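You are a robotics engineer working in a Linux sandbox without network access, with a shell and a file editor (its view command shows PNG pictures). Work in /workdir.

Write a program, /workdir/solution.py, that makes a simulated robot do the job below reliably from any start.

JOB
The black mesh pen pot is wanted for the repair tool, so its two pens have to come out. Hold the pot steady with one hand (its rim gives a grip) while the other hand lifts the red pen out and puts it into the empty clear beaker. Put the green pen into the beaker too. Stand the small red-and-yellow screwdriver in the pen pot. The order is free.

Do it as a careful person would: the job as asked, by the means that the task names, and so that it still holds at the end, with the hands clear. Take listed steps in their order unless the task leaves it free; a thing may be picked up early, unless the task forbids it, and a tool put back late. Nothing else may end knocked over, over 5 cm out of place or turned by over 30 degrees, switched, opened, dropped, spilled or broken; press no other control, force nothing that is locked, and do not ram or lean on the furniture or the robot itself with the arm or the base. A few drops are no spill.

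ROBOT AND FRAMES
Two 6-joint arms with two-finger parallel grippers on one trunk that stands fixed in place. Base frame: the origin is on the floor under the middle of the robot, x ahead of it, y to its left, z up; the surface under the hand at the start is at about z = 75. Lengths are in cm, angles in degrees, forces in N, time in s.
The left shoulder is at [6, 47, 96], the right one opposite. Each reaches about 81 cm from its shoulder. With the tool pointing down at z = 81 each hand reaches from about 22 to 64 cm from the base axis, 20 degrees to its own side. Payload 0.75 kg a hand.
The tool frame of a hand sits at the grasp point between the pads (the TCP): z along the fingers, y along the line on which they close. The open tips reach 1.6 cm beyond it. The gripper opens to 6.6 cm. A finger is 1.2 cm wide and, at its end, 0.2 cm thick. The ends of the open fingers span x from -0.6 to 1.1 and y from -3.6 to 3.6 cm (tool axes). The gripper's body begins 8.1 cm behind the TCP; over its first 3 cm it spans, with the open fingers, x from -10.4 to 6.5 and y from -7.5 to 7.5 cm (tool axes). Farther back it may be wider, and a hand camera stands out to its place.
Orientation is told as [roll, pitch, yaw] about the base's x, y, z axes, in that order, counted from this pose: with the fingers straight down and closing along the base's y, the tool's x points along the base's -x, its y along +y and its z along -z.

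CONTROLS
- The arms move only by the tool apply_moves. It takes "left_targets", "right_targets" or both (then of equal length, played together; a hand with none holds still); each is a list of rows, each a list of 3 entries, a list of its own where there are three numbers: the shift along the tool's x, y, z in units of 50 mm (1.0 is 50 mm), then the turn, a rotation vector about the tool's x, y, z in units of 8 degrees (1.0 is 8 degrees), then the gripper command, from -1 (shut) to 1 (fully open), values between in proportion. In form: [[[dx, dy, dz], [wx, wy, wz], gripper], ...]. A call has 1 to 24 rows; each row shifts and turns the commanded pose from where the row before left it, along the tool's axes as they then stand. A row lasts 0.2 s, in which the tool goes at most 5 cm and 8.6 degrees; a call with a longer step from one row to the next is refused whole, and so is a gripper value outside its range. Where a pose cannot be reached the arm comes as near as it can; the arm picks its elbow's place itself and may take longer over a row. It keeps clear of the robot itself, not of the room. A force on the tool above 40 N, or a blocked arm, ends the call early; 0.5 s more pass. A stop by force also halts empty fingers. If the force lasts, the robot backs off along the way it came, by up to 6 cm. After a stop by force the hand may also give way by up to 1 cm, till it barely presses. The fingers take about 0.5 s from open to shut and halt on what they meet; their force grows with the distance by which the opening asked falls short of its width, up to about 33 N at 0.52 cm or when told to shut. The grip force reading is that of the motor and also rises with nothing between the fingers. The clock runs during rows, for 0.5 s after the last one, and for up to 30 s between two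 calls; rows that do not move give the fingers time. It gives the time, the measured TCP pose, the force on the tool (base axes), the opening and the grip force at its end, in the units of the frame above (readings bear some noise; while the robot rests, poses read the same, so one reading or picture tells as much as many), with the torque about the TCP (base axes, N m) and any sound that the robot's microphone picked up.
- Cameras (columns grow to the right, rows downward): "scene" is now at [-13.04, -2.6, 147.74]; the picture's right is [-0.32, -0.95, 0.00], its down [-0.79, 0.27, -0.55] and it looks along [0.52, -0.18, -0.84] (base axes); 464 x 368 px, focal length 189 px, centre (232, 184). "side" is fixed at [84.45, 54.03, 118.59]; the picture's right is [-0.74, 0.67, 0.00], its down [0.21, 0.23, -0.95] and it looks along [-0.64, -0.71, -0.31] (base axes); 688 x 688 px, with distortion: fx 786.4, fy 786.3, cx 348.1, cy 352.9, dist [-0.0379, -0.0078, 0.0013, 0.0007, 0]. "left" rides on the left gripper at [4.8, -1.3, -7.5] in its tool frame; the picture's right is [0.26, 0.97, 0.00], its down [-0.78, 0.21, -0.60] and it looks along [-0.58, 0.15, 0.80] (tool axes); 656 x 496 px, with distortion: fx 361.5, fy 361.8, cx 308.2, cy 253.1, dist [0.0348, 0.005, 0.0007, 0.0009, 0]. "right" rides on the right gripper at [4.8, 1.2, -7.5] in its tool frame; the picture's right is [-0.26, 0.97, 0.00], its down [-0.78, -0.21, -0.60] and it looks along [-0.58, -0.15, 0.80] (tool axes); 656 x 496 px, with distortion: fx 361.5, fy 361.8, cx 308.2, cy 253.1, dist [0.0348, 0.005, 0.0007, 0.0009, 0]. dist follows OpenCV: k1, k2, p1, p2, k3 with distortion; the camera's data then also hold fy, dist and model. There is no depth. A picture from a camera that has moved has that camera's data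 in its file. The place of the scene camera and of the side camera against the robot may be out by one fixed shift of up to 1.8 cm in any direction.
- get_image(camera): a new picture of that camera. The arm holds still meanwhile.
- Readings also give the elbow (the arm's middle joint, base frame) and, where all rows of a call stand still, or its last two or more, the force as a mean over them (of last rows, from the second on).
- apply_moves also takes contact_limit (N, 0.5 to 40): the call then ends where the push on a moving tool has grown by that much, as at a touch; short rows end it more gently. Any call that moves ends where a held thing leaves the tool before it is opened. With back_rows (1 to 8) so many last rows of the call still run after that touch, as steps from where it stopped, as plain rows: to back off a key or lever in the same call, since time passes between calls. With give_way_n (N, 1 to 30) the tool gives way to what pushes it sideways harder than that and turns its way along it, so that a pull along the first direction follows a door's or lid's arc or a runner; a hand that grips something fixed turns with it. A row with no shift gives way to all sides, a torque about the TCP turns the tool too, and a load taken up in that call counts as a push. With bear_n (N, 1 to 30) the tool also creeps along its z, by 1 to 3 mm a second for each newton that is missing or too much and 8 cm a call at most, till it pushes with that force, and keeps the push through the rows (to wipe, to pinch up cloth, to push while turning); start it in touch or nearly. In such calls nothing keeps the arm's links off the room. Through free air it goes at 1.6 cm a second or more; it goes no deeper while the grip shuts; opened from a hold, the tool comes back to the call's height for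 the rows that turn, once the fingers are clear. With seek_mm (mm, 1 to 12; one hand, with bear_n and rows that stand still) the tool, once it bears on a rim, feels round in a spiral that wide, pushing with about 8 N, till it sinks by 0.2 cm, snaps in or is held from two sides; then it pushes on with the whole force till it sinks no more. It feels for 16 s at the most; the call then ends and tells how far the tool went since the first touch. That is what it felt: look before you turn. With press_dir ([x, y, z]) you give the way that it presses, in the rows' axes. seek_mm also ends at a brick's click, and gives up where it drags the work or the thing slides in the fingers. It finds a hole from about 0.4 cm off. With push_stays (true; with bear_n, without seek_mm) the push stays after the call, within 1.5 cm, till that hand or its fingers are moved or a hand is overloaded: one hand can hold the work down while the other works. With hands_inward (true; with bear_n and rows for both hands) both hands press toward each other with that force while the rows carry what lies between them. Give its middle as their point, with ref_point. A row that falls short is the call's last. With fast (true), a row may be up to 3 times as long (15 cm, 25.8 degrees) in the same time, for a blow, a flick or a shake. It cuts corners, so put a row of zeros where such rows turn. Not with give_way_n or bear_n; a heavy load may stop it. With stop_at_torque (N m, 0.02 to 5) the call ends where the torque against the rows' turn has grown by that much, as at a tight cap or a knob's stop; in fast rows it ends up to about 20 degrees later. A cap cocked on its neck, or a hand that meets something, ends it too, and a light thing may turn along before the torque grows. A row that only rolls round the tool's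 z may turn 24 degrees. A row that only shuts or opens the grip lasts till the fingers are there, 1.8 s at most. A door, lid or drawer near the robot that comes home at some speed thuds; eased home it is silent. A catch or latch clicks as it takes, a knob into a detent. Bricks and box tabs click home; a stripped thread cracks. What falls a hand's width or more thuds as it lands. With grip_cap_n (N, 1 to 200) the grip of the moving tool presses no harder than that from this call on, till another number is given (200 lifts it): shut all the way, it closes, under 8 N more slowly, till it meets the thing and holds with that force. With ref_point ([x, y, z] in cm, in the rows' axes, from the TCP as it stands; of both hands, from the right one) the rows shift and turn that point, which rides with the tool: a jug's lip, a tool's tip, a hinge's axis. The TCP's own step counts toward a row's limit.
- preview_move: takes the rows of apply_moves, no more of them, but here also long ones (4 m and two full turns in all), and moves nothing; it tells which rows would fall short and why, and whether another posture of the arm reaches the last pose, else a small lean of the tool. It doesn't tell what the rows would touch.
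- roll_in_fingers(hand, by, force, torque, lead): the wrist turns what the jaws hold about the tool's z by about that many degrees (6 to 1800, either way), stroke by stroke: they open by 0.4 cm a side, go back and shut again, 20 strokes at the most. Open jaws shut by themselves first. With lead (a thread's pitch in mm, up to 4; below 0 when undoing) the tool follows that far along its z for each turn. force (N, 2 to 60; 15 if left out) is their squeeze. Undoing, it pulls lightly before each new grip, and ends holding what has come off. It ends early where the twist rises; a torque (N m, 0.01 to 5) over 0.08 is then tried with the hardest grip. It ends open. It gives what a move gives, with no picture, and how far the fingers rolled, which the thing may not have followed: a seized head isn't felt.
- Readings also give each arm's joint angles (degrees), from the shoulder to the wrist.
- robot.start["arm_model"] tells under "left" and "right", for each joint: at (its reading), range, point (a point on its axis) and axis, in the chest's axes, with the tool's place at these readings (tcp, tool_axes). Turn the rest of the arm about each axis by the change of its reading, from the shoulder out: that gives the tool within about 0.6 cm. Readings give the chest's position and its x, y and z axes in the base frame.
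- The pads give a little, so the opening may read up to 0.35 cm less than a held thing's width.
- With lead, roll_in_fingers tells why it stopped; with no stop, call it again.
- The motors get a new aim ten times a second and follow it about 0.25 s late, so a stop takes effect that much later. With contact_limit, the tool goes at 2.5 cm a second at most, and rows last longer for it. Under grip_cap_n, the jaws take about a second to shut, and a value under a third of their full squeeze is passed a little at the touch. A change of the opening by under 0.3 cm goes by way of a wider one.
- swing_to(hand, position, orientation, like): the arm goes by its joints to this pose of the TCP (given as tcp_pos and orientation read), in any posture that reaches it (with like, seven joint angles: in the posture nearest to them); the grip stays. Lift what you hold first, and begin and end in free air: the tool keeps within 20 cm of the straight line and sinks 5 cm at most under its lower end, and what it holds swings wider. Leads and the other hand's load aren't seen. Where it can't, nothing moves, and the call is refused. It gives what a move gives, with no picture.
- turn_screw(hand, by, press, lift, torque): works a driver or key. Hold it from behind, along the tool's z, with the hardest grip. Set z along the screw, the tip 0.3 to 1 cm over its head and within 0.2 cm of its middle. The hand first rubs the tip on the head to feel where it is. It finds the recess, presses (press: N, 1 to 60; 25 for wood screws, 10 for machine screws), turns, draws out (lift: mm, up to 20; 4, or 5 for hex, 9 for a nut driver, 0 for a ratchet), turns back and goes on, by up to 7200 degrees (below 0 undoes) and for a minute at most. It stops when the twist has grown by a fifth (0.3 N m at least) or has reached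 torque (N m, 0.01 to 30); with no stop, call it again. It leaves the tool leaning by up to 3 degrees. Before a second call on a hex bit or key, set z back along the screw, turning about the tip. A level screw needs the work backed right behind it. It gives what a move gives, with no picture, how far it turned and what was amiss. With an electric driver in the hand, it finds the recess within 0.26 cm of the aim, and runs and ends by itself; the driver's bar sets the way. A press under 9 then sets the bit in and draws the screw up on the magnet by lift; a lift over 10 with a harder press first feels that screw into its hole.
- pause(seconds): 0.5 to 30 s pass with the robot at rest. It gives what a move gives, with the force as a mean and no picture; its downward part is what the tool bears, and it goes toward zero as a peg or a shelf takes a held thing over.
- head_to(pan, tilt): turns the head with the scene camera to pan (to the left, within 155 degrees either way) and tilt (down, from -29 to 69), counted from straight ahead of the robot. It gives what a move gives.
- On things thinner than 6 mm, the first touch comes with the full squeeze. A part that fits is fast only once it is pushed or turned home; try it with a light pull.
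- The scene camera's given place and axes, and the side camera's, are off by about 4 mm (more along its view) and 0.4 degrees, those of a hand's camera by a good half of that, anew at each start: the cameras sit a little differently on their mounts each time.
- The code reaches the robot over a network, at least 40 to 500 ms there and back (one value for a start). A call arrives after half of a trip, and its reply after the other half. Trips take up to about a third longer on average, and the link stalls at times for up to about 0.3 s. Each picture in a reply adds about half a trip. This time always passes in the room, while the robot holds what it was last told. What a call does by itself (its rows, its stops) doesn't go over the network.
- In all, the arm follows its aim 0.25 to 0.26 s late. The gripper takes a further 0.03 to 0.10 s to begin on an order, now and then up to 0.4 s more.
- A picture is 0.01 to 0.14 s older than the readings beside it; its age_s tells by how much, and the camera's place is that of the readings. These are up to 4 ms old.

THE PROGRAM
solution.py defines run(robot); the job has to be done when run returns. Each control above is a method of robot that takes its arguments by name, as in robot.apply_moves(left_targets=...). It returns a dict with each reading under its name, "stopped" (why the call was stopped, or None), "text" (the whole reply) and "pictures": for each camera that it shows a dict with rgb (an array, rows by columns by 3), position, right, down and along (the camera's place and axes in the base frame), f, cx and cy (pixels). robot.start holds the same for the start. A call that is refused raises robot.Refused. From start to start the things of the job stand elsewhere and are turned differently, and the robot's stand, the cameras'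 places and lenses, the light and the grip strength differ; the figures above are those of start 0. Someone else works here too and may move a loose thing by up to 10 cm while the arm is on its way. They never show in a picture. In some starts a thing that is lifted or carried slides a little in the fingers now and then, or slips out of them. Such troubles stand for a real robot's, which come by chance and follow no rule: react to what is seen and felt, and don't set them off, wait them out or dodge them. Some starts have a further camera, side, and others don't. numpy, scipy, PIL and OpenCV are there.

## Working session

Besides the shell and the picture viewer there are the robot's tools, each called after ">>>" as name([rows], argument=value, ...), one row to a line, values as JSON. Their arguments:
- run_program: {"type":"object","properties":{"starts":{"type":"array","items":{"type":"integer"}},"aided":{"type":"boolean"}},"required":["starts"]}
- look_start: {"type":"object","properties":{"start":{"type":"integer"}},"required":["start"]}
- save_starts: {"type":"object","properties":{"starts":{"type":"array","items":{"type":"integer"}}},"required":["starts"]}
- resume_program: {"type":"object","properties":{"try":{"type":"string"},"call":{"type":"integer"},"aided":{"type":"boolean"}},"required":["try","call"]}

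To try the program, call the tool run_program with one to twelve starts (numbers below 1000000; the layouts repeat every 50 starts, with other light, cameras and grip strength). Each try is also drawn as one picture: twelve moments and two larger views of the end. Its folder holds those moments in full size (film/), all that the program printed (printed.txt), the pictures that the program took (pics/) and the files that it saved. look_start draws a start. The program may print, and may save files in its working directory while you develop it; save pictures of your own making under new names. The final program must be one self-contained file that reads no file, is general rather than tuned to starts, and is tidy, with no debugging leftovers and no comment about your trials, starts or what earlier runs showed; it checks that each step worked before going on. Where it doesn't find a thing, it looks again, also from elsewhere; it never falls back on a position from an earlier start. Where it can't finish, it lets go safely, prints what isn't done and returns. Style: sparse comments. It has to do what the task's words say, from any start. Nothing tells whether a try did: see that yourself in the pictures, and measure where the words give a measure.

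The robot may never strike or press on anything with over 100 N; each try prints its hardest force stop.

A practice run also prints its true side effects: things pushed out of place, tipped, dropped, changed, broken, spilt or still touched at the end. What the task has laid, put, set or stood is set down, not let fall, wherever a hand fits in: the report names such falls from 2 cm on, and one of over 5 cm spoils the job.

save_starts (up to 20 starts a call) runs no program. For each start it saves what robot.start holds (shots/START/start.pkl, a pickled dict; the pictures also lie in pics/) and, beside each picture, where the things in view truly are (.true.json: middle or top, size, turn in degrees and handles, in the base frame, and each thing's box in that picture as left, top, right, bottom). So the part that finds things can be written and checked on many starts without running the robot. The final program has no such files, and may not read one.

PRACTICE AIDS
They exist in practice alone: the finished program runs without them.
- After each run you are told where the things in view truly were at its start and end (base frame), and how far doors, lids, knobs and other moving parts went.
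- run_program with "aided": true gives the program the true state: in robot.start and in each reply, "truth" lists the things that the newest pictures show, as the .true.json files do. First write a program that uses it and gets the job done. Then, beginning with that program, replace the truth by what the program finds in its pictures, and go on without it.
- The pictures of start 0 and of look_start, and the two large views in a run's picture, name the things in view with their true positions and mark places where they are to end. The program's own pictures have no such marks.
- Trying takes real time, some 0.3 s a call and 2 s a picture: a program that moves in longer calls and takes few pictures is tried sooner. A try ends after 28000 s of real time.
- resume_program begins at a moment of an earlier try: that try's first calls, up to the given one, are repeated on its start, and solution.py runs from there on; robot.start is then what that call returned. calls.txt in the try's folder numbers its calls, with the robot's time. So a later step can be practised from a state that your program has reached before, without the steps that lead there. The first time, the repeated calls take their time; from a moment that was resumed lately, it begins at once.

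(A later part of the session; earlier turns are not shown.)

>>> run_program(starts=[211,262,104,40,19], aided=true)

```text
start 211: the program ran to its end; ended at 243 s after 138 calls; force stops 0; side effects: none; picture: runs/057_start211/film.png
truly, at the start (base frame, cm): pen pot middle [25.4, 3.3, 79.9], turned 118.0 degrees; pen middle [25.8, 4.3, 81.4], turned 118.0 degrees; beaker top [32.3, 24.1, 75.4], turned 70.0 degrees; pen middle [24.2, 3.4, 81.4], turned 115.0 degrees; red screwdriver middle [53.1, -7.2, 75.7], turned -151.0 degrees; pen pot top [25.4, 3.3, 75.4], turned 118.0 degrees; thumb stick middle [42.6, 3.0, 78.2], turned to -0.0 degrees (shut 0.0, open 20.0); ribbon cable middle [45.4, 0.7, 77.7], turned to 0.1 degrees (shut 0.0, open 50.0); ribbon loop middle [47.1, -0.3, 78.1], turned to -0.0 degrees (shut 0.0, open 50.0); flex contact pad middle [49.6, -2.7, 78.3], turned to 1.5 degrees (shut 0.0, open 50.0); worn battery pack middle [41.8, 0.6, 75.3], turned -34.0 degrees; pair of tweezers middle [43.2, -14.9, 75.5], turned -134.0 degrees; tweezer leg middle [42.8, -16.1, 75.5], turned to -0.0 degrees (shut 0.0, open 4.0); swivel cap middle [47.9, -10.1, 75.8], turned to -0.0 degrees (shut 0.0, open 360.0); thumb stick middle [48.7, 6.1, 78.3], turned to -0.0 degrees (shut 0.0, open 20.0); opened gamepad middle [46.6, 3.3, 76.6], turned -90.0 degrees
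truly, at the end (base frame, cm): pen pot middle [25.4, 3.3, 79.9], turned 118.0 degrees; pen middle [25.8, 4.3, 81.4], turned 118.0 degrees; beaker top [32.3, 24.1, 75.4], turned 70.0 degrees; pen middle [24.2, 3.4, 81.4], turned 115.0 degrees; red screwdriver middle [53.4, -7.0, 75.7], turned -153.0 degrees; pen pot top [25.4, 3.3, 75.4], turned 118.0 degrees; swivel cap middle [48.1, -9.7, 75.8], turned to 0.3 degrees (shut 0.0, open 360.0); tiny spring middle [46.9, -8.1, 75.1], turned -90.0 degrees; flex contact pad middle [49.6, -2.7, 78.3], turned to 1.5 degrees (shut 0.0, open 50.0); inner frame middle [49.3, -14.3, 75.7], turned -123.0 degrees; hinge pin middle [53.6, -5.1, 75.1], turned -109.0 degrees; ribbon loop middle [47.1, -0.3, 78.1], turned to -0.0 degrees (shut 0.0, open 50.0); tweezer leg middle [42.8, -16.1, 75.5], turned to -0.0 degrees (shut 0.0, open 4.0); pair of tweezers middle [43.2, -14.9, 75.5], turned -134.0 degrees; shoulder trigger middle [56.8, -6.5, 75.7], turned -100.0 degrees; flex cable middle [52.7, 0.1, 78.1], turned to -0.0 degrees (shut 0.0, open 50.0)
truly, parts that move: thumb stick turns from 0 (shut) to 20 (open) degrees: -0 at the start, -0 to -0 on the way, -0 at the end; ribbon cable turns from 0 (shut) to 50 (open) degrees: 0.1 at the start, 0.1 to 0.1 on the way, 0.1 at the end; ribbon loop turns from 0 (shut) to 50 (open) degrees: -0 at the start, -0 to -0 on the way, -0 at the end; flex contact pad turns from 0 (shut) to 50 (open) degrees: 1.5 at the start, 1.5 to 1.5 on the way, 1.5 at the end; tweezer leg turns from 0 (shut) to 4 (open) degrees: -0 at the start, -0 to -0 on the way, -0 at the end; swivel cap turns from 0 (shut) to 360 (open) degrees: -0 at the start, -0.1 to 0.3 on the way, 0.3 at the end; thumb stick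 turns from 0 (shut) to 20 (open) degrees: -0 at the start, -0 to -0 on the way, -0 at the end; thumb stick turns from 0 (shut) to 20 (open) degrees: -0 at the start, -0 to -0 on the way, -0 at the end
30 pv66 0.02 e0.05 lat0.06 g1.23/1.13 cap+0.49 y-3 trig 0.2/-9/0
56 pv66 0.02 e0.14 lat-0.08 g1.21/1.10 cap+0.04 y-1
91 pv-68 -0.15 0.00 e0.12 lat-0.01 g1.23/1.16 cap+0.09 y-1
126 pv-66 -0.17 -0.09 e-0.01 lat-0.15 g1.22/1.14 cap-0.36 y+3

start 262: the program ran to its end; ended at 179 s after 118 calls; force stops 0; side effects: trigger right tipped; trigger right was pushed out of place; picture: runs/057_start262/film.png
truly, at the start (base frame, cm): pen pot middle [27.0, -9.1, 79.9], turned 134.0 degrees; pen middle [27.1, -8.0, 81.4], turned 135.0 degrees; beaker top [31.7, 8.0, 75.4], turned -55.0 degrees; pen middle [25.8, -9.3, 81.4], turned 131.0 degrees; red screwdriver middle [53.1, -12.2, 75.7], turned -151.0 degrees; pen pot top [27.0, -9.1, 75.4], turned 134.0 degrees; lab beaker middle [31.6, 8.1, 79.7], turned -55.0 degrees; tweezer leg middle [42.8, -21.1, 75.5], turned to -0.0 degrees (shut 0.0, open 4.0); pair of tweezers middle [43.2, -19.9, 75.5], turned -134.0 degrees; thumb stick middle [42.6, -2.0, 78.2], turned to -0.0 degrees (shut 0.0, open 20.0); inner frame middle [49.3, -19.3, 75.7], turned -123.0 degrees; swivel cap middle [47.9, -15.1, 75.8], turned to -0.0 degrees (shut 0.0, open 360.0); ribbon cable middle [45.4, -4.3, 77.7], turned to 0.1 degrees (shut 0.0, open 50.0); thumb stick middle [48.7, 1.1, 78.3], turned to -0.0 degrees (shut 0.0, open 20.0); worn battery pack middle [41.8, -4.4, 75.3], turned -34.0 degrees; opened gamepad middle [46.6, -1.7, 76.6], turned -90.0 degrees
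truly, at the end (base frame, cm): pen pot middle [27.0, -9.1, 79.9], turned 134.0 degrees; pen middle [27.1, -8.0, 81.4], turned 135.0 degrees; beaker top [31.7, 8.0, 75.4], turned -55.0 degrees; pen middle [25.8, -9.3, 81.4], turned 131.0 degrees; red screwdriver middle [53.4, -12.5, 75.7], turned -149.0 degrees; pen pot top [27.0, -9.1, 75.4], turned 134.0 degrees; swivel cap middle [48.4, -15.6, 75.8], turned to 5.5 degrees (shut 0.0, open 360.0); tiny spring middle [46.9, -13.1, 75.1], turned -90.0 degrees; inner frame middle [49.3, -19.3, 75.7], turned -123.0 degrees; flex contact pad middle [49.6, -7.7, 78.3], turned to 1.5 degrees (shut 0.0, open 50.0); shoulder trigger middle [55.5, -11.9, 75.5], turned -90.0 degrees; ribbon loop middle [47.1, -5.3, 78.1], turned to -0.0 degrees (shut 0.0, open 50.0); tweezer leg middle [42.8, -21.1, 75.5], turned to -0.0 degrees (shut 0.0, open 4.0); small button middle [57.2, -17.3, 75.3], turned -90.0 degrees; pair of tweezers middle [43.2, -19.9, 75.5], turned -134.0 degrees; torn rubber dome middle [58.2, -13.5, 75.3], turned -90.0 degrees
truly, parts that move: tweezer leg turns from 0 (shut) to 4 (open) degrees: -0 at the start, -0 to -0 on the way, -0 at the end; thumb stick turns from 0 (shut) to 20 (open) degrees: -0 at the start, -0 to -0 on the way, -0 at the end; swivel cap turns from 0 (shut) to 360 (open) degrees: -0 at the start, -0 to 7.5 on the way, 5.5 at the end; ribbon cable turns from 0 (shut) to 50 (open) degrees: 0.1 at the start, 0.1 to 0.1 on the way, 0.1 at the end; thumb stick turns from 0 (shut) to 20 (open) degrees: -0 at the start, -0 to -0 on the way, -0 at the end; flex contact pad turns from 0 (shut) to 50 (open) degrees: 1.5 at the start, 1.5 to 1.5 on the way, 1.5 at the end; ribbon loop turns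 from 0 (shut) to 50 (open) degrees: -0 at the start, -0 to -0 on the way, -0 at the end; flex cable turns from 0 (shut) to 50 (open) degrees: -0 at the start, -0 to -0 on the way, -0 at the end
30 pv65 -0.01 e-0.02 lat-0.13 g1.22/1.16 cap-0.27 y+1
52 pv66 -0.05 e-0.05 lat-0.15 g1.22/1.12 cap-0.27 y+0 trig 0.3/-1/-1
80 pv-68 0.01 e-0.00 lat-0.00 g1.19/1.12 cap+0.14 y-1
106 pv-68 0.09 e0.22 lat-0.07 g1.22/1.12 cap-0.14 y+0 trig 0.1/-3/-3

start 104: the program ran to its end; ended at 167 s after 112 calls; force stops 0; side effects: trigger right tipped; trigger right was pushed out of place; hinge pin was pushed out of place; picture: runs/057_start104/film.png
truly, at the start (base frame, cm): pen pot middle [26.8, -6.3, 79.9], turned -83.0 degrees; pen middle [26.1, -7.2, 81.4], turned -82.0 degrees; beaker top [30.6, 15.4, 75.4], turned -26.0 degrees; pen middle [27.9, -6.9, 81.4], turned -86.0 degrees; red screwdriver middle [53.1, -12.2, 75.7], turned -151.0 degrees; pen pot top [26.8, -6.3, 75.4], turned -83.0 degrees; lab beaker middle [30.4, 15.5, 79.7], turned -26.0 degrees; thumb stick middle [42.6, -2.0, 78.2], turned to -0.0 degrees (shut 0.0, open 20.0); pair of tweezers middle [43.2, -19.9, 75.5], turned -134.0 degrees; tweezer leg middle [42.8, -21.1, 75.5], turned to -0.0 degrees (shut 0.0, open 4.0); ribbon cable middle [45.4, -4.3, 77.7], turned to 0.1 degrees (shut 0.0, open 50.0); ribbon loop middle [47.1, -5.3, 78.1], turned to -0.0 degrees (shut 0.0, open 50.0); thumb stick middle [48.7, 1.1, 78.3], turned to -0.0 degrees (shut 0.0, open 20.0); swivel cap middle [47.9, -15.1, 75.8], turned to -0.0 degrees (shut 0.0, open 360.0); flex contact pad middle [49.6, -7.7, 78.3], turned to 1.5 degrees (shut 0.0, open 50.0); worn battery pack middle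 [41.8, -4.4, 75.3], turned -34.0 degrees
truly, at the end (base frame, cm): pen pot middle [26.8, -6.3, 79.9], turned -83.0 degrees; pen middle [26.1, -7.2, 81.4], turned -82.0 degrees; beaker top [30.6, 15.4, 75.4], turned -26.0 degrees; pen middle [27.9, -6.9, 81.4], turned -86.0 degrees; red screwdriver middle [53.3, -11.9, 75.7], turned -160.0 degrees; pen pot top [26.8, -6.3, 75.4], turned -83.0 degrees; swivel cap middle [47.8, -14.0, 75.8], turned to 2.9 degrees (shut 0.0, open 360.0); flex contact pad middle [49.6, -7.6, 78.2], turned to 1.6 degrees (shut 0.0, open 50.0); tiny spring middle [46.9, -13.1, 75.1], turned -90.0 degrees; hinge pin middle [52.0, -9.0, 75.1], turned -166.0 degrees; ribbon loop middle [47.1, -5.3, 78.1], turned to -0.0 degrees (shut 0.0, open 50.0); inner frame middle [49.3, -19.3, 75.7], turned -123.0 degrees; flex cable middle [52.7, -4.8, 78.1], turned to -0.0 degrees (shut 0.0, open 50.0); shoulder trigger middle [57.2, -11.6, 76.4], turned -100.0 degrees; ribbon cable middle [45.4, -4.3, 77.7], turned to 0.1 degrees (shut 0.0, open 50.0); key board middle [50.6, -4.1, 77.2], turned -90.0 degrees
truly, parts that move: thumb stick turns from 0 (shut) to 20 (open) degrees: -0 at the start, -0 to -0 on the way, -0 at the end; tweezer leg turns from 0 (shut) to 4 (open) degrees: -0 at the start, -0 to -0 on the way, -0 at the end; ribbon cable turns from 0 (shut) to 50 (open) degrees: 0.1 at the start, 0.1 to 0.1 on the way, 0.1 at the end; ribbon loop turns from 0 (shut) to 50 (open) degrees: -0 at the start, -0 to -0 on the way, -0 at the end; thumb stick turns from 0 (shut) to 20 (open) degrees: -0 at the start, -0 to -0 on the way, -0 at the end; swivel cap turns from 0 (shut) to 360 (open) degrees: -0 at the start, -0 to 3.2 on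 the way, 2.9 at the end; flex contact pad turns from 0 (shut) to 50 (open) degrees: 1.5 at the start, 1.5 to 1.6 on the way, 1.6 at the end; thumb stick turns from 0 (shut) to 20 (open) degrees: -0 at the start, -0 to -0 on the way, -0 at the end
26 pv67 0.07 e0.09 lat0.10 g1.20/1.11 cap+0.62 y-3 pin 0.1/1/4 trig 0.8/3/51 butt 0.3/0/3 dome 0.2/2/5
49 pv67 0.06 e0.09 lat-0.11 g1.17/1.08 cap+0.40 y-3 pin 0.1/-4/3
75 pv-68 -0.04 e0.05 lat-0.00 g1.20/1.11 cap+0.00 y+0 pin 0.0/0/-6 trig 0.1/4/0
100 pv-66 0.02 e0.10 lat-0.11 g1.20/1.11 cap-0.14 y-1 trig 0.4/2/0 dome 0.6/136/-1

start 40: the program ran to its end; ended at 260 s after 163 calls; force stops 0; side effects: none; picture: runs/057_start40/film.png
truly, at the start (base frame, cm): pen pot middle [24.2, -3.1, 79.9], turned -145.0 degrees; pen middle [23.1, -2.8, 81.4], turned -144.0 degrees; pen middle [24.2, -4.3, 81.4], turned -148.0 degrees; red screwdriver middle [58.1, -7.2, 75.7], turned -151.0 degrees; pen pot top [24.2, -3.1, 75.4], turned -145.0 degrees; lab beaker middle [28.3, 13.1, 79.7], turned 27.0 degrees; thumb stick middle [47.6, 3.0, 78.2], turned to -0.0 degrees (shut 0.0, open 20.0); thumb stick middle [53.7, 6.1, 78.3], turned to -0.0 degrees (shut 0.0, open 20.0); ribbon cable middle [50.4, 0.7, 77.7], turned to 0.1 degrees (shut 0.0, open 50.0); worn battery pack middle [46.8, 0.6, 75.3], turned -34.0 degrees; opened gamepad middle [51.6, 3.3, 76.6], turned -90.0 degrees; ribbon loop middle [52.1, -0.3, 78.1], turned to -0.0 degrees (shut 0.0, open 50.0); flex tail middle [57.3, 2.6, 78.4], turned to -0.0 degrees (shut 0.0, open 50.0); flex contact pad middle [54.6, -2.7, 78.3], turned to 1.5 degrees (shut 0.0, open 50.0); key board middle [55.6, 0.9, 77.2], turned -90.0 degrees; flex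 cable middle [57.7, 0.1, 78.1], turned to -0.0 degrees (shut 0.0, open 50.0)
truly, at the end (base frame, cm): pen pot middle [24.2, -3.1, 79.9], turned -145.0 degrees; pen middle [23.1, -2.8, 81.4], turned -144.0 degrees; pen middle [24.2, -4.3, 81.4], turned -148.0 degrees; red screwdriver middle [58.3, -6.8, 75.7], turned -150.0 degrees; pen pot top [24.2, -3.1, 75.4], turned -145.0 degrees; swivel cap middle [53.2, -9.8, 75.8], turned to 0.6 degrees (shut 0.0, open 360.0); tiny spring middle [51.9, -8.1, 75.1], turned -90.0 degrees; flex contact pad middle [54.6, -2.7, 78.3], turned to 1.5 degrees (shut 0.0, open 50.0); inner frame middle [54.3, -14.3, 75.7], turned -123.0 degrees; hinge pin middle [58.6, -5.1, 75.1], turned -109.0 degrees; ribbon loop middle [52.1, -0.3, 78.1], turned to -0.0 degrees (shut 0.0, open 50.0); tweezer leg middle [47.8, -16.1, 75.5], turned to -0.0 degrees (shut 0.0, open 4.0); pair of tweezers middle [48.2, -14.9, 75.5], turned -134.0 degrees; shoulder trigger middle [61.7, -6.3, 75.7], turned -91.0 degrees; small button middle [62.2, -12.3, 75.3], turned -90.0 degrees; flex cable middle [57.7, 0.1, 78.1], turned to -0.0 degrees (shut 0.0, open 50.0)
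truly, parts that move: thumb stick turns from 0 (shut) to 20 (open) degrees: -0 at the start, -0 to -0 on the way, -0 at the end; thumb stick turns from 0 (shut) to 20 (open) degrees: -0 at the start, -0 to -0 on the way, -0 at the end; ribbon cable turns from 0 (shut) to 50 (open) degrees: 0.1 at the start, 0.1 to 0.1 on the way, 0.1 at the end; ribbon loop turns from 0 (shut) to 50 (open) degrees: -0 at the start, -0 to -0 on the way, -0 at the end; flex tail turns from 0 (shut) to 50 (open) degrees: -0 at the start, -0 to -0 on the way, -0 at the end; flex contact pad turns from 0 (shut) to 50 (open) degrees: 1.5 at the start, 1.5 to 1.5 on the way, 1.5 at the end; flex cable turns from 0 (shut) to 50 (open) degrees: -0 at the start, -0 to -0 on the way, -0 at the end; tweezer leg turns from 0 (shut) to 4 (open) degrees: -0 at the start, -0 to -0 on the way, -0 at the end
25 something is under the right hand
58 pv64 -0.10 0.07 e0.10 lat0.03 g1.20/1.09 cap-0.09 y+1
91 pv64 -0.12 0.08 e0.16 lat0.01 g1.22/1.09 cap-0.14 y+3
118 pv-64 0.08 e0.23 lat0.02 g1.19/1.08 cap+0.17 y-2
151 pv-63 -0.14 -0.02 e0.06 lat-0.02 g1.19/1.09 cap+0.17 y-1

start 19: the program ran to its end; ended at 195 s after 122 calls; force stops 0; side effects: rubber dome tipped; picture: runs/057_start19/film.png
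truly, at the start (base frame, cm): pen pot middle [32.5, -4.9, 79.9], turned 78.0 degrees; pen middle [33.5, -4.4, 81.4], turned 78.0 degrees; beaker top [30.5, 13.2, 75.4], turned 174.0 degrees; pen middle [31.7, -4.0, 81.4], turned 75.0 degrees; red screwdriver middle [53.1, -7.2, 75.7], turned -151.0 degrees; pen pot top [32.5, -4.9, 75.4], turned 78.0 degrees; lab beaker middle [30.7, 13.2, 79.7], turned 174.0 degrees; thumb stick middle [42.6, 3.0, 78.2], turned to -0.0 degrees (shut 0.0, open 20.0); thumb stick middle [48.7, 6.1, 78.3], turned to -0.0 degrees (shut 0.0, open 20.0); ribbon cable middle [45.4, 0.7, 77.7], turned to 0.1 degrees (shut 0.0, open 50.0); opened gamepad middle [46.6, 3.3, 76.6], turned -90.0 degrees; worn battery pack middle [41.8, 0.6, 75.3], turned -34.0 degrees; ribbon loop middle [47.1, -0.3, 78.1], turned to -0.0 degrees (shut 0.0, open 50.0); flex tail middle [52.3, 2.6, 78.4], turned to -0.0 degrees (shut 0.0, open 50.0); key board middle [50.6, 0.9, 77.2], turned -90.0 degrees; flex contact pad middle [49.6, -2.7, 78.3], turned to 1.5 degrees (shut 0.0, open 50.0)
truly, at the end (base frame, cm): pen pot middle [32.5, -4.9, 79.9], turned 78.0 degrees; pen middle [33.5, -4.4, 81.4], turned 78.0 degrees; beaker top [30.5, 13.2, 75.4], turned 174.0 degrees; pen middle [31.7, -4.0, 81.4], turned 75.0 degrees; red screwdriver middle [53.1, -6.7, 75.7], turned -152.0 degrees; pen pot top [32.5, -4.9, 75.4], turned 78.0 degrees; swivel cap middle [47.9, -9.5, 75.8], turned to -0.2 degrees (shut 0.0, open 360.0); tiny spring middle [46.9, -8.1, 75.1], turned -90.0 degrees; flex contact pad middle [49.6, -2.7, 78.3], turned to 1.5 degrees (shut 0.0, open 50.0); inner frame middle [49.3, -14.3, 75.7], turned -123.0 degrees; hinge pin middle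 [53.6, -5.0, 75.1], turned -111.0 degrees; ribbon loop middle [47.1, -0.3, 78.1], turned to -0.0 degrees (shut 0.0, open 50.0); flex cable middle [52.7, 0.1, 78.1], turned to -0.0 degrees (shut 0.0, open 50.0); ribbon cable middle [45.4, 0.7, 77.7], turned to 0.1 degrees (shut 0.0, open 50.0); key board middle [50.6, 0.9, 77.2], turned -90.0 degrees; small button middle [57.2, -12.3, 75.3], turned -90.0 degrees
truly, parts that move: thumb stick turns from 0 (shut) to 20 (open) degrees: -0 at the start, -0 to -0 on the way, -0 at the end; thumb stick turns from 0 (shut) to 20 (open) degrees: -0 at the start, -0 to -0 on the way, -0 at the end; ribbon cable turns from 0 (shut) to 50 (open) degrees: 0.1 at the start, 0.1 to 0.1 on the way, 0.1 at the end; ribbon loop turns from 0 (shut) to 50 (open) degrees: -0 at the start, -0 to -0 on the way, -0 at the end; flex tail turns from 0 (shut) to 50 (open) degrees: -0 at the start, -0 to -0 on the way, -0 at the end; flex contact pad turns from 0 (shut) to 50 (open) degrees: 1.5 at the start, 1.5 to 1.5 on the way, 1.5 at the end; tweezer leg turns from 0 (shut) to 4 (open) degrees: -0 at the start, -0 to -0 on the way, -0 at the end; swivel cap turns from 0 (shut) to 360 (open) degrees: -0 at the start, -1.3 to -0 on the way, -0.2 at the end
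29 pv66 0.06 e0.17 lat0.02 g1.20/1.10 cap+0.40 y-3 trig 0.1/-6/0
56 pv65 0.07 e0.20 lat-0.00 g1.20/1.12 cap+0.30 y-1 trig 0.1/-3/0
81 pv-67 0.00 e0.13 lat0.02 g1.23/1.12 cap+0.22 y-2
110 pv-65 0.07 e0.03 lat-0.17 g1.23/1.12 cap-0.22 y+3
```

```bash
cd /workdir && ls && wc -l src/*.py && cat src/b_arm.py
```

```text
dev
pics
runs
shots
solution.py
src
start0
   98 src/a_base.py
  209 src/b_arm.py
  173 src/d_view.py
   85 src/e_vessel.py
  224 src/f_rod.py
  298 src/g_plan.py
  172 src/h_look.py
  305 src/i_job.py
 1564 total
# ---------------------------------------------------------------- arms

# Spheres (x, y, z, radius) in the tool frame: camera housing, hand camera, wrist and rail.
HAND_BODY = np.array(
    [[x, y, z, 1.9] for x, z in ((-9.2, -11.2), (-7.2, -12.2)) for y in (-1, 1)]
    + [[-4.7, 0, -12.8, 1.7], [5.3, -1.3, -8.1, 1.1], [5.3, 1.3, -8.1, 1.1]]
    + [[-0.4, 0, -12, 3.2], [0, 0, -16, 3.2], [0, 0, -20, 3.6]]
    + [[0, y, -9.2, 2.0] for y in np.linspace(-6.1, 6.1, 6)]
    + [[x, y, -10.2, 1.3] for x in (-2, 2) for y in (-3, 3)])
FINGER = np.array([
    [0.3, 0.2, 1.1, 0.65], [0.2, 0.4, 0.1, 0.85], [0.1, 0.8, -1.2, 1.15], [-0.9, 1.3, -2.8, 1.1],
    [0.8, 1.3, -2.8, 1.1], [-1.4, 1.7, -4.8, 1.5], [1.4, 1.7, -4.8, 1.5], [0, 1.7, -6.8, 2.1]])
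FOREARM, HOUSING, FINGERS_AND_LOAD = slice(0, 7), slice(11, 15), slice(11 + len(HAND_BODY), None)
TIP, PINCH = np.array([0.3, 0.0, 1.67]), np.array([0.3, 0.0, 1.22])
# How far friction lets each joint trail its command, and what each cm of outreach adds.
PLAY = np.array([0.03, 0.3, 0.3, 0.2, 0.2, 0.1]) * DEG
PLAY_PER_CM = np.array([0, 0.016, 0, 0, 0, 0]) * DEG
EFFORT = np.array([1, 1, 1, 0.6, 0.5, 0.35])


def finger_frame(p, R, gap, points):
    """How far points lie beyond the fingers' edges, their pads and their tips."""
    x, y, z = np.moveaxis((points - p[..., None, :]) @ R - TIP, -1, 0)
    return 0.96 * np.maximum(x - 0.5 + 0.21 * z, -x - 0.5 + 0.35 * z), abs(y) - gap / 2, z


def finger_room(p, R, gap, spheres):
    """Clearance between the two wedge-shaped fingers and some spheres."""
    x, y, z = finger_frame(p, R, gap, spheres[:, :3])
    through = np.maximum(-0.097 * z - y, 0.93 * (y - 0.27 + 0.4 * z))
    return (outside(outside(x, through), z) - spheres[:, 3]).min(-1)


def bite(p, R, gap, points):
    """How deep the best placed of some points lies in the space that the fingers close on."""
    x, y, z = finger_frame(p, R, gap, points)
    return -outside(outside(x, y - 0.13), z).min(-1)


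class Arm:
    """Kinematics, shape and motion of one arm."""

    def __init__(self, robot, name):
        self.robot, self.name = robot, name
        model = robot.start["arm_model"][name]
        points = np.array(model["point"])
        self.shoulder = points[1] + robot.start["chest position"]
        self.limits = np.delete(model["range"], 2, 0) * DEG
        self.limits[4, 0] = 10 * DEG
        self.upper, self.fore = norm(points[3] - points[1]), norm(points[5] - points[3])
        self.length = norm(model["tcp"] - points[5])
        waist = np.sign(model["axis"][0][2]) * model["at"][0] * DEG
        out, _, up = about(2, -waist) @ (points[3] - points[1])
        self.crook = np.arctan2(out, up) - model["at"][1] * DEG
        self.read(robot.start)
        self.command = self.p, self.R
        self.slack = np.zeros(6)
        self.tilt = np.zeros(3)
        self.opening = FULL_GAP
        self.other = self.load = self.way_out = None
        self.lens = self.eye = self.sight = None

    def read(self, reply):
        self.p = np.array(reply[self.name + "_tcp_pos"], float)
        self.R = Rotation.from_euler(
            "xyz", reply[self.name + "_orientation"], degrees=True).as_matrix() * [-1, 1, -1]
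        self.gap = reply[self.name + "_finger_gap"]
        self.q = self.solve(self.p, self.R)

    def forward(self, q):
        """TCP, tool axes, elbow and wrist at joint angles q."""
        q = np.moveaxis(q, -1, 0)
        elbow = self.shoulder + self.upper * heading(q[0], q[1] + self.crook)
        wrist = elbow + self.fore * heading(q[0], q[1] + q[2])
        R = about(2, q[0]) @ about(1, q[1] + q[2]) @ about(2, q[3])
        R = R @ about(1, q[4]) @ about(2, q[5])
        return wrist + self.length * R[..., 2], R, elbow, wrist

    def solve(self, p, R):
        w = p - self.length * R[..., 2] - self.shoulder
        cosine = (dot(w, w) - self.upper ** 2 - self.fore ** 2) / (2 * self.upper * self.fore)
        bend = np.arccos(np.clip(cosine, -1, 1))
        waist = np.arctan2(w[..., 1], w[..., 0])
        lift = np.arctan2(norm(w[..., :2], axis=-1), w[..., 2]) - np.arctan2(
            self.fore * np.sin(bend), self.upper + self.fore * np.cos(bend))
        M = inverse(about(2, waist) @ about(1, lift + bend)) @ R
        return np.stack([waist, lift - self.crook, bend + self.crook,
                         np.arctan2(M[..., 1, 2], M[..., 0, 2]),
                         np.arccos(np.clip(M[..., 2, 2], -1, 1)),
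                         np.arctan2(M[..., 2, 1], -M[..., 2, 0])], -1)

    def leeway(self, q):
        """How far the posture is from a joint's end, a straight wrist or full stretch."""
        ends = np.minimum(q - self.limits[:, 0], self.limits[:, 1] - q).min(-1) - 6 * DEG
        return np.minimum(ends, (q[..., 2] - self.crook - 18 * DEG) / 2)

    def spheres(self, q, gap=None):
        """Centres and radii: links, body of the hand, fingers, load."""
        p, R, elbow, wrist = self.forward(q)
        finger = FINGER + [0, (self.gap if gap is None else gap) / 2, 0, 0]
        load = [self.load.spheres()] if self.load else []
        local = np.vstack([HAND_BODY, finger, finger * [1, -1, 1, 1]] + load)
        hand = p[..., None, :] + local[:, :3] @ inverse(R)
        t = np.linspace(0.15, 1, 7)[:, None]
        fore = wrist[..., None, :] * (1 - t) + elbow[..., None, :] * t
        upper = elbow[..., None, :] * (1 - t[::2]) + self.shoulder * t[::2]
        return np.concatenate([fore, upper, hand], -2), np.r_[[3.8] * 7, [5] * 4, local[:, 3]]

    def send(self, poses, opening=None, rest=2, **options):
        """Lead the commanded pose through the poses."""
        self.opening = self.opening if opening is None else opening
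        grip = float(np.clip(2 * self.opening / FULL_GAP - 1, -1, 1))
        rows, (p0, R0) = [], self.command
        for p, R in poses + [poses[-1] if poses else self.command] * rest:
            shift, turn = (p - p0) / 5, rotvec(R0.T @ R) / (8 * DEG)
            count = int(max(norm(shift), norm(turn)) / 0.95) + 1
            for axes in R0 @ rotation(np.outer(np.arange(count) / count, turn * 8 * DEG)):
                rows.append([(shift @ axes / count).tolist(), (turn / count).tolist(), grip])
            p0, R0 = p, R
        for first in range(0, len(rows), 24):
            targets = {self.name + "_targets": rows[first:first + 24]}
            reply = self.robot.apply_moves(**targets, **options)
            self.read(reply)
            if reply["stopped"] or "out of reach" in reply["text"]:
                for arm in (self, self.other):
                    arm.read(reply)
                    arm.command, arm.slack = (arm.p, arm.R), np.zeros(6)
                raise Trouble(f"the {self.name} arm stopped: {reply['stopped'] or 'out of reach'}")
        self.command = p0, R0

    def lead(self, postures, opening=None):
        """Go through postures, aiming past each by the joints' play."""
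        bias = self.solve(*self.command) - self.q - self.slack
        aims, last = [], self.q
        for q in postures:
            moving = abs(q - last) > np.where((q - last) * self.slack > 0, 1e-6, 0.08 * DEG)
            play = PLAY + PLAY_PER_CM * norm((self.forward(q)[3] - self.shoulder)[:2])
            self.slack = np.where(moving, np.sign(q - last) * play, self.slack)
            last = np.where(moving, q, last)
            aims.append(last + bias + self.slack)
        self.send(list(zip(*self.forward(np.array(aims))[:2])), opening)

    def follow(self, corners, opening=None):
        """Go straight in joint space from one posture to the next."""
        postures, q = [], self.q
        for goal in corners:
            p, R = self.forward(np.linspace(q, goal, 21))[:2]
            shift = norm(np.diff(p, axis=0), axis=1).max() / (2.0 if self.load else 3.0)
            turn = max(norm(rotvec(inverse(R[:-1]) @ R[1:]), axis=1).max(), max(abs(goal - q)) / 20)
            # Near full stretch, the joints' friction reads as a large force.
            stretched = min(q[2], goal[2]) - self.crook < 32 * DEG
            count = int(20 * max(shift, turn / (5.5 * DEG)) * (1 + stretched)) + 1
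            postures += list(np.linspace(q, goal, count + 1)[1:])
            q = goal
        self.lead(postures, opening)

    def glide(self, p, R, step=1.0, opening=None):
        """Go along a straight line."""
        turn = rotvec(R @ self.R.T)
        count = int(max(norm(p - self.p) / step, norm(turn) / (4 * DEG))) + 1
        t = np.arange(1, count + 1)[:, None] / count
        self.lead(self.solve(self.p + t * (p - self.p), rotation(t * turn) @ self.R), opening)

    def settle(self, p, R):
        for _ in range(3):
            if norm(p - self.p) > 0.19:
                self.glide(p, R)

    def creep(self, p, R):
        """Go on in short stages, and no farther than one in which the hand is held up."""
        # In the first stage, joints that reverse take up their play.
        way, allowance = p - self.p, 0.25
        for point in np.linspace(self.p, p, int(norm(way) / 0.85) + 2)[1:]:
            self.glide(point, R, step=0.35)
            if (point - self.p) @ unit(way) > (0.65 if self.load else 0.45) + allowance:
                break
            allowance = 0

    def raised(self, q, height):
        """The posture in which the shoulder alone has raised the hand."""
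        return q - np.eye(6)[1] * height / norm((self.forward(q)[0] - self.shoulder)[:2])

    def heave(self, height, swing=0):
        """Move slowly by the shoulder alone, so that no other joint's play comes in."""
        goal = self.raised(self.q, height) + np.eye(6)[0] * swing
        self.lead(np.linspace(self.q, goal, int(abs(height) / 0.15) + 2)[1:])

    def lower(self, goal, touching):
        """Sink in ever smaller steps unless held up; returns the height left over the goal."""
        lag, across = 0, self.R[:, 1]
        while (height := self.p[2] - goal[2]) > 0.08 and lag < 0.8:
            before, step = self.p[2], max(height - 0.6, height / 3, 0.07)
            end = self.forward(self.raised(self.q, -height))[0]
            sweep = np.cross(UP, end - self.shoulder)
            self.heave(-step, dot(goal - end, across) * dot(sweep, across) / dot(sweep, sweep))
            sunk = before - self.p[2]
            lag = max(lag + step - sunk, 0)
            if touching and sunk < 0.04 and (lag > 0.4 or height < 0.25):
                break
        self.ease()
        return self.p[2] - goal[2]

    def ease(self):
        """Take the joints' play out of the command, so that they stop creeping."""
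        self.send([self.forward(self.solve(*self.command) - self.slack)[:2]])
        self.slack = np.zeros(6)

    def grip(self, opening, force=200):
        self.send([], opening, rest=6, grip_cap_n=force)
```

```bash
cd /workdir && cat src/i_job.py && cat dev/x_pick.py dev/sol_pick.py
```

```text
# ---------------------------------------------------------------- the job

EMPTY_GAP = 0.13
# The screwdriver lies among small parts on a loose sheet, which the fingertips keep clear of.
HOVER = 0.29
PATIENCE = 10


class Job(Lookout):
    def __init__(self, robot):
        super().__init__(robot)
        self.arms = [self.left, self.right]
        self.goals = dict(zip(self.rods, (self.beaker, self.beaker, self.pot)))
        self.setbacks = dict.fromkeys(self.rods, 0)
        self.taken = self.held_at = self.doubted = None
        self.hold_is_new = False

    def line_up(self, arm, plan, standoff, look):
        """Stand off from a plan's pose, which follows the shift that look(view) finds."""
        total = np.zeros(3)
        for _ in range(4):
            shift = look(self.snap(arm))
            plan.p, total = plan.p + shift, total + shift
            if norm(total) > 2.5:
                raise Trouble("the target has moved")
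            steady = norm(shift) < 0.3 and norm(plan.p + standoff - arm.p) < 0.6
            arm.glide(plan.p + standoff, rotation(-arm.tilt) @ plan.R)
            arm.way_out = plan.p + plan.entry
            if steady:
                break

    def close_in(self, arm, plan, look, last_look=None):
        self.line_up(arm, plan, plan.entry, look)
        R = rotation(-arm.tilt) @ plan.R
        if arm.opening == LOOK_GAP:
            arm.grip(PEN_GAP)
        arm.settle(plan.p + 3 * unit(plan.entry), R)
        if last_look:
            plan.p = plan.p + last_look(self.snap(arm))
            arm.settle(plan.p + 3 * unit(plan.entry), R)
        arm.creep(plan.p, R)
        if norm(plan.p - arm.p) > (1.6 if arm.load else 0.6):
            raise Trouble(f"something is in the way of the {arm.name} hand")

    def sink_onto(self, arm, plan, look, hover):
        """Bring the fingertips down to the table without pressing on what covers it."""
        arm.tilt = np.zeros(3)
        above = arm.forward(arm.raised(plan.q[1], 1.4))[0] - plan.p
        plan.p = plan.p + hover * UP
        self.line_up(arm, plan, plan.entry, look)
        arm.opening = TABLE_GAP
        self.line_up(arm, plan, above, look)
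        arm.settle(plan.p + above, plan.R)
        # The shoulder moves in jerks; one that carries the hand too low is taken back.
        for again in range(6):
            if again:
                arm.heave(1.7)
            arm.heave(plan.p[2] + 0.65 - arm.p[2])
            plan.p = plan.p + look(self.snap(arm)) * [1, 1, 0]
            height = arm.lower(plan.p, touching=not hover)
            if height > -0.1 or not hover:
                break
        if height > (0.15 if hover else 0.65):
            raise Trouble(f"something is under the {arm.name} hand")

    @staticmethod
    def back_out(arm):
        way, arm.way_out = arm.way_out, None
        if way is not None:
            arm.glide(way, arm.R)

    def hold_pot(self):
        for arm in self.arms:
            self.rest(arm)
        plans, arm = min(((self.holds(arm), arm) for arm in self.arms),
                         key=lambda option: option[0].least())
        plan, planned = plans.first("to hold the pot"), self.pot.foot
        self.inspect(arm, self.pot, near=plan.q[0])
        if norm(self.pot.foot - planned) > 2.5:
            self.look_into(arm, self.pot, self.contents(self.pot))
            raise Trouble("the pot has moved")
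        plan.p = plan.p + self.pot.foot - planned

        def look(view):
            before = self.pot.foot
            if not self.spot_vessel(view, arm, self.pot):
                raise Trouble("the pot's rim is not in sight")
            return self.pot.foot - before

        self.go(arm, plan.q[0], RIM_GAP)
        self.close_in(arm, plan, look)
        self.holder, self.hold_is_new = arm, True
        self.held_at = arm.p, arm.R
        arm.grip(0, force=12)
        if not EMPTY_GAP < arm.gap < 1.2:
            self.release_pot()
            raise Trouble("the fingers missed the pot's rim")

    def release_pot(self):
        if self.holder:
            arm = self.holder
            if self.room(arm, arm.solve(arm.way_out, arm.R), RIM_GAP, close=True) < 0.5:
                self.attempt(self.rest, arm.other)
            if arm.p[2] > self.held_at[0][2] + 0.6:
                self.attempt(arm.creep, *self.held_at)
            self.holder = None
            arm.grip(RIM_GAP)
            self.back_out(arm)

    @staticmethod
    def check_load(arm, view):
        """Make sure that the rod is still held, and see how it sits in the fingers."""
        rod = arm.load
        if arm.gap < EMPTY_GAP:
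            rod.foot, rod.place, arm.load = arm.p + arm.R @ rod.at(6), None, None
            raise Trouble(f"the {rod.name} is not in the fingers")
        x, cover = rod.fit_held(view, rod)
        if cover > 15:
            rod.put(x, arm)

    def pick(self, arm, rod, plan):
        place = rod.place
        neighbours = [other for other in self.rods if other.place is place and other is not rod]

        def look(view):
            point, axis = rod.at(plan.s), rod.axis
            if not self.follow_rod(view, arm, rod):
                raise Trouble(f"the {rod.name} is not where it was")
            if angle_between(rod.axis, axis) > 12 * DEG:
                raise Trouble(f"the {rod.name} has turned")
            turn = rotation(np.cross(axis, rod.axis) * (place is ON_TABLE))
            plan.R = turn @ plan.R
            return rod.at(plan.s) + turn @ (plan.p - point) - plan.p

        self.go(arm, plan.q[0], LOOK_GAP if place is ON_TABLE or plan.pivot < 0 else PEN_GAP)
        if place is ON_TABLE:
            self.sink_onto(arm, plan, look, HOVER * (rod is self.driver and self.setbacks[rod] < 6))
        else:
            self.close_in(arm, plan, look, look if plan.pivot > 0 else None)
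        gap, p, R = arm.opening, arm.p, arm.R
        if place is ON_TABLE:
            arm.grip(0, force=4)
        arm.grip(0)
        if not EMPTY_GAP < arm.gap < 2 * rod.girth + 0.1:
            arm.grip(max(gap, arm.gap + 0.9))
            raise Trouble(f"the fingers missed the {rod.name}")
        self.taken, self.hold_is_new = (p, R, plan.exit), False
        rod.foot, rod.axis = plan.R.T @ (rod.foot - p), plan.R.T @ rod.axis
        rod.foot[1] -= rod.at(plan.s)[1]
        rod.place, arm.load, arm.way_out = arm, rod, p + plan.exit
        if place is ON_TABLE:
            return arm.heave(2.2)
        arm.glide(p + 0.3 * plan.exit, R, step=0.5)
        self.back_out(arm)
        for other in neighbours:
            self.tell_apart(arm, arm.load, other)

    def tell_apart(self, arm, rod, other):
        """See whether the fingers have lifted the rod, its neighbour or both."""
        view = self.snap(arm)
        own, foreign = (which.fit_held(view, rod)[1] for which in (rod, other))
        if min(own, foreign) > 25 and max(self.setbacks.values()) < PATIENCE / 2:
            self.put_back(arm)
            raise Trouble(f"the {other.name} came along with the {rod.name}")
        if foreign > 2 * max(own, 10):
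            held, left = rod.at([0, 1]).ravel(), other.at([0, 1]).ravel()
            rod.put(left, other.place)
            other.put(held, arm)
            arm.load = other

    def put_back(self, arm):
        """Return the held rod to where it was taken from."""
        if arm.load:
            p, R, lift = self.taken
            self.go(arm, arm.solve(p + lift, R))
            arm.creep(p + 0.4 * UP, R)
            if norm(p - arm.p) < 5:
                self.let_go(arm, R, None, 5 * unit(lift))

    @staticmethod
    def let_go(arm, R, place, way_out):
        rod = arm.load
        arm.grip(rod.free_gap)
        rod.foot, rod.axis = arm.p + R @ rod.foot, R @ rod.axis
        rod.place, arm.load, arm.way_out = place, None, arm.p + way_out

    def stand(self, arm):
        rod, vessel = arm.load, self.goals[arm.load]
        if not self.holder:
            self.rest(arm.other)
        self.check_load(arm, self.snap(arm))
        plans, purpose = self.placings(arm, rod, vessel), f"over the {vessel.name}"
        if self.holder and rod is not self.red:
            worth = 4 if self.contents(self.pot) else 1
            if plans.least() > self.placings(arm, rod, vessel, alone=True).least() + worth:
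                return self.release_pot()
        self.check_load(arm, self.inspect(arm, vessel, near=plans.first(purpose).q[0]))
        plan, axis = self.placings(arm, rod, vessel).first(purpose), rod.axis

        def sight_vessel(view, least_shown=20):
            before, wanted = vessel.foot, 0.38 if self.doubted is rod else 0.5
            seen = self.spot_vessel(view, arm, vessel)
            if not seen and vessel.missing(view, arm.tilt, least_shown, wanted):
                self.doubted = rod
                raise Trouble(f"the {vessel.name} is not under the hand")
            return vessel.foot - before

        def look(view):
            before = rod.foot
            self.check_load(arm, view)
            if angle_between(rod.axis, axis) > 8 * DEG:
                raise Trouble(f"the {rod.name} has turned in the fingers")
            # Little of the vessel shows from here, so a second doubt is left to the closer look.
            shift = sight_vessel(view, 45 if self.doubted is rod else 20)
            return shift - plan.R @ (rod.foot - before)

        self.go(arm, plan.q[0])
        self.close_in(arm, plan, look, sight_vessel)
        self.let_go(arm, plan.R, vessel, plan.exit)
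        self.unconfirmed.add(rod)

    def confirm(self, arms, rod):
        self.look_into(self.nearest(arms, rod.foot), rod.place, [rod], least=0.3)
        self.unconfirmed.discard(rod)

    def take(self, arms, rods):
        place = rods[0].place
        if place is not ON_TABLE:
            lost = [rod for rod in self.pens if rod.place is None]
            self.look_into(arms[0], place, self.contents(place) + lost)
        options = [(self.transfers(arm, rod, self.goals[rod], not self.holder), arm, rod)
                   for arm in arms for rod in rods if rod.place is place]
        if not options:
            raise Trouble(f"the {rods[0].name} is not where it was")
        plans, arm, rod = min(options, key=lambda one: one[0].least() + 2 * rods.index(one[2]))
        if not self.holder:
            self.rest(arm.other)
        elif plans.least() > 10 and not self.hold_is_new:
            if min(self.holds(holder).least() for holder in self.arms) < plans.least() + 3:
                return self.release_pot()
        return self.pick(arm, rod, plans.first(f"to take the {rod.name}"))

    def step(self, todo):
        """Do the next thing that the state of the bench calls for."""
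        free = [arm for arm in self.arms if arm is not self.holder]
        for arm in free:
            self.back_out(arm)
        for vessel in self.vessels:
            if vessel.foot is None:
                return self.find_vessel(free, vessel)
        for arm in free:
            if arm.load:
                return self.stand(arm)
        in_pot = [rod for rod in todo if rod in self.pens and rod.place is self.pot]
        if self.holder and not in_pot:
            return self.release_pot()
        for rod in todo:
            if rod.place is self.goals[rod]:
                return self.confirm(free, rod)
        rods = in_pot or todo[:1]
        if rods[0].place is None:
            return self.find_rod(free, rods[0])
        if in_pot and not self.holder and (self.red in in_pot or self.setbacks[in_pot[0]] < 4):
            return self.hold_pot()
        return self.take(free, rods)

    def undone(self):
        return [rod for rod in self.rods
                if rod.place is not self.goals[rod] or rod in self.unconfirmed]

    def attempt(self, action, *args):
        """Run an action; returns what went wrong, if anything."""
        try:
            action(*args)
        except (Trouble, self.robot.Refused) as trouble:
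            print(f"Setback: {trouble}.")
            return trouble
        return None

    def make_room(self):
        if self.holder:
            return self.release_pot()
        for arm in self.arms:
            self.put_back(arm)

    def run(self):
        for arm in self.arms:
            self.attempt(self.tune, arm)
        while todo := [rod for rod in self.undone() if self.setbacks[rod] < PATIENCE]:
            trouble = self.attempt(self.step, todo)
            self.setbacks[todo[0]] += 1 if trouble else 0.1
            if isinstance(trouble, NoRoom):
                self.attempt(self.make_room)
        self.attempt(self.release_pot)
        for action in (self.put_back, self.back_out, self.rest):
            for arm in self.arms:
                self.attempt(action, arm)
        for rod in self.undone():
            print(f"Not done: the {rod.name} is not in the {self.goals[rod].name}.")
        if not self.undone():
            print("Done: both pens are in the beaker and the screwdriver stands in the pen pot.")


def run(robot):
    Job(robot).run()
def run(robot):
    j=Job(robot); arm,rod=j.right,j.driver
    j.tune(arm)
    def things(T): return T['things'] if isinstance(T,dict) and 'things' in T else T if isinstance(T,list) else [x for w in T.values() for x in w]
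    for v,n in zip(j.vessels,('pen pot','beaker')):
        x=[x for x in things(robot.start['truth']) if n in x['name']][0]
        v.foot=np.r_[(x.get('centre') or x['top'])[:2],75.]
    j.find_rod([arm],rod); j.rest(j.left)
    class Done(Exception): pass
    so=j.sink_onto; lo=arm.lower; H=[]
    def lower(*a,**k): H.append(lo(*a,**k)); return H[-1]
    arm.lower=lower; prev={}
    now={}
    def sd(): return np.r_[now['swivel cap']['centre'][:2],now['red screwdriver']['yaw']]
    def moved():
        out=[]
        for cam in ('right',):
            for x in things(robot._r.get_image(camera=cam)['truth']):
                now[x['name']]=x
                if any(w in x['name'] for w in('trigg','dome','button','frame','pin')) and 'centre' in x:
                    v=np.r_[x['centre'],x['yaw'],x['tilt']]; k=x['name'],round(x['size'][0],1); d=v-prev.get(k,v); prev[k]=v
                    if (norm(d[:3])>.15 or abs(d[3:]).max()>2) and norm(d[:3])<4: out.append('%s %.1f/%d/%d'%(x['name'].split()[-1][:4],norm(d[:3]),d[3],d[4]))
        return out
    def sink(*a):
        H.clear(); so(*a); moved(); c=sd(); lat=(arm.p-a[1].p)@[-.485,.875,0]; arm.grip(0,force=4); g4=arm.gap; arm.grip(0); g=arm.gap; e=arm.p[2]-a[1].p[2]; m=moved(); d=sd()-c; arm.grip(0,force=2); arm.send([],2.2,rest=6)
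        print('pv%.0f'%(a[1].pivot/DEG),*['%.2f'%h for h in H],'e%.2f lat%.2f g%.2f/%.2f cap%+.2f y%+d'%(e,lat,g4,g,d[:2]@[-.485,.875],d[2]),*m); arm.heave(2.5); arm.grip(2.2); j.back_out(arm); raise Done
    j.sink_onto=sink; moved()
    for sign in (1,1,-1,-1):
        for k in range(3):
            plans=j.transfers(arm,rod,j.pot,True)
            try: j.pick(arm,rod,plans[plans.pivot*sign>0].first('x'))
            except Done: break
            except Trouble as t: print(t); j.back_out(arm)
import sys,glob; sys.path.insert(0,'/workdir/dev')
import wrap
def run(robot):
    wrap.go(robot,sorted(glob.glob('/workdir/src/*.py'))+['/workdir/dev/x_pick.py'])
```

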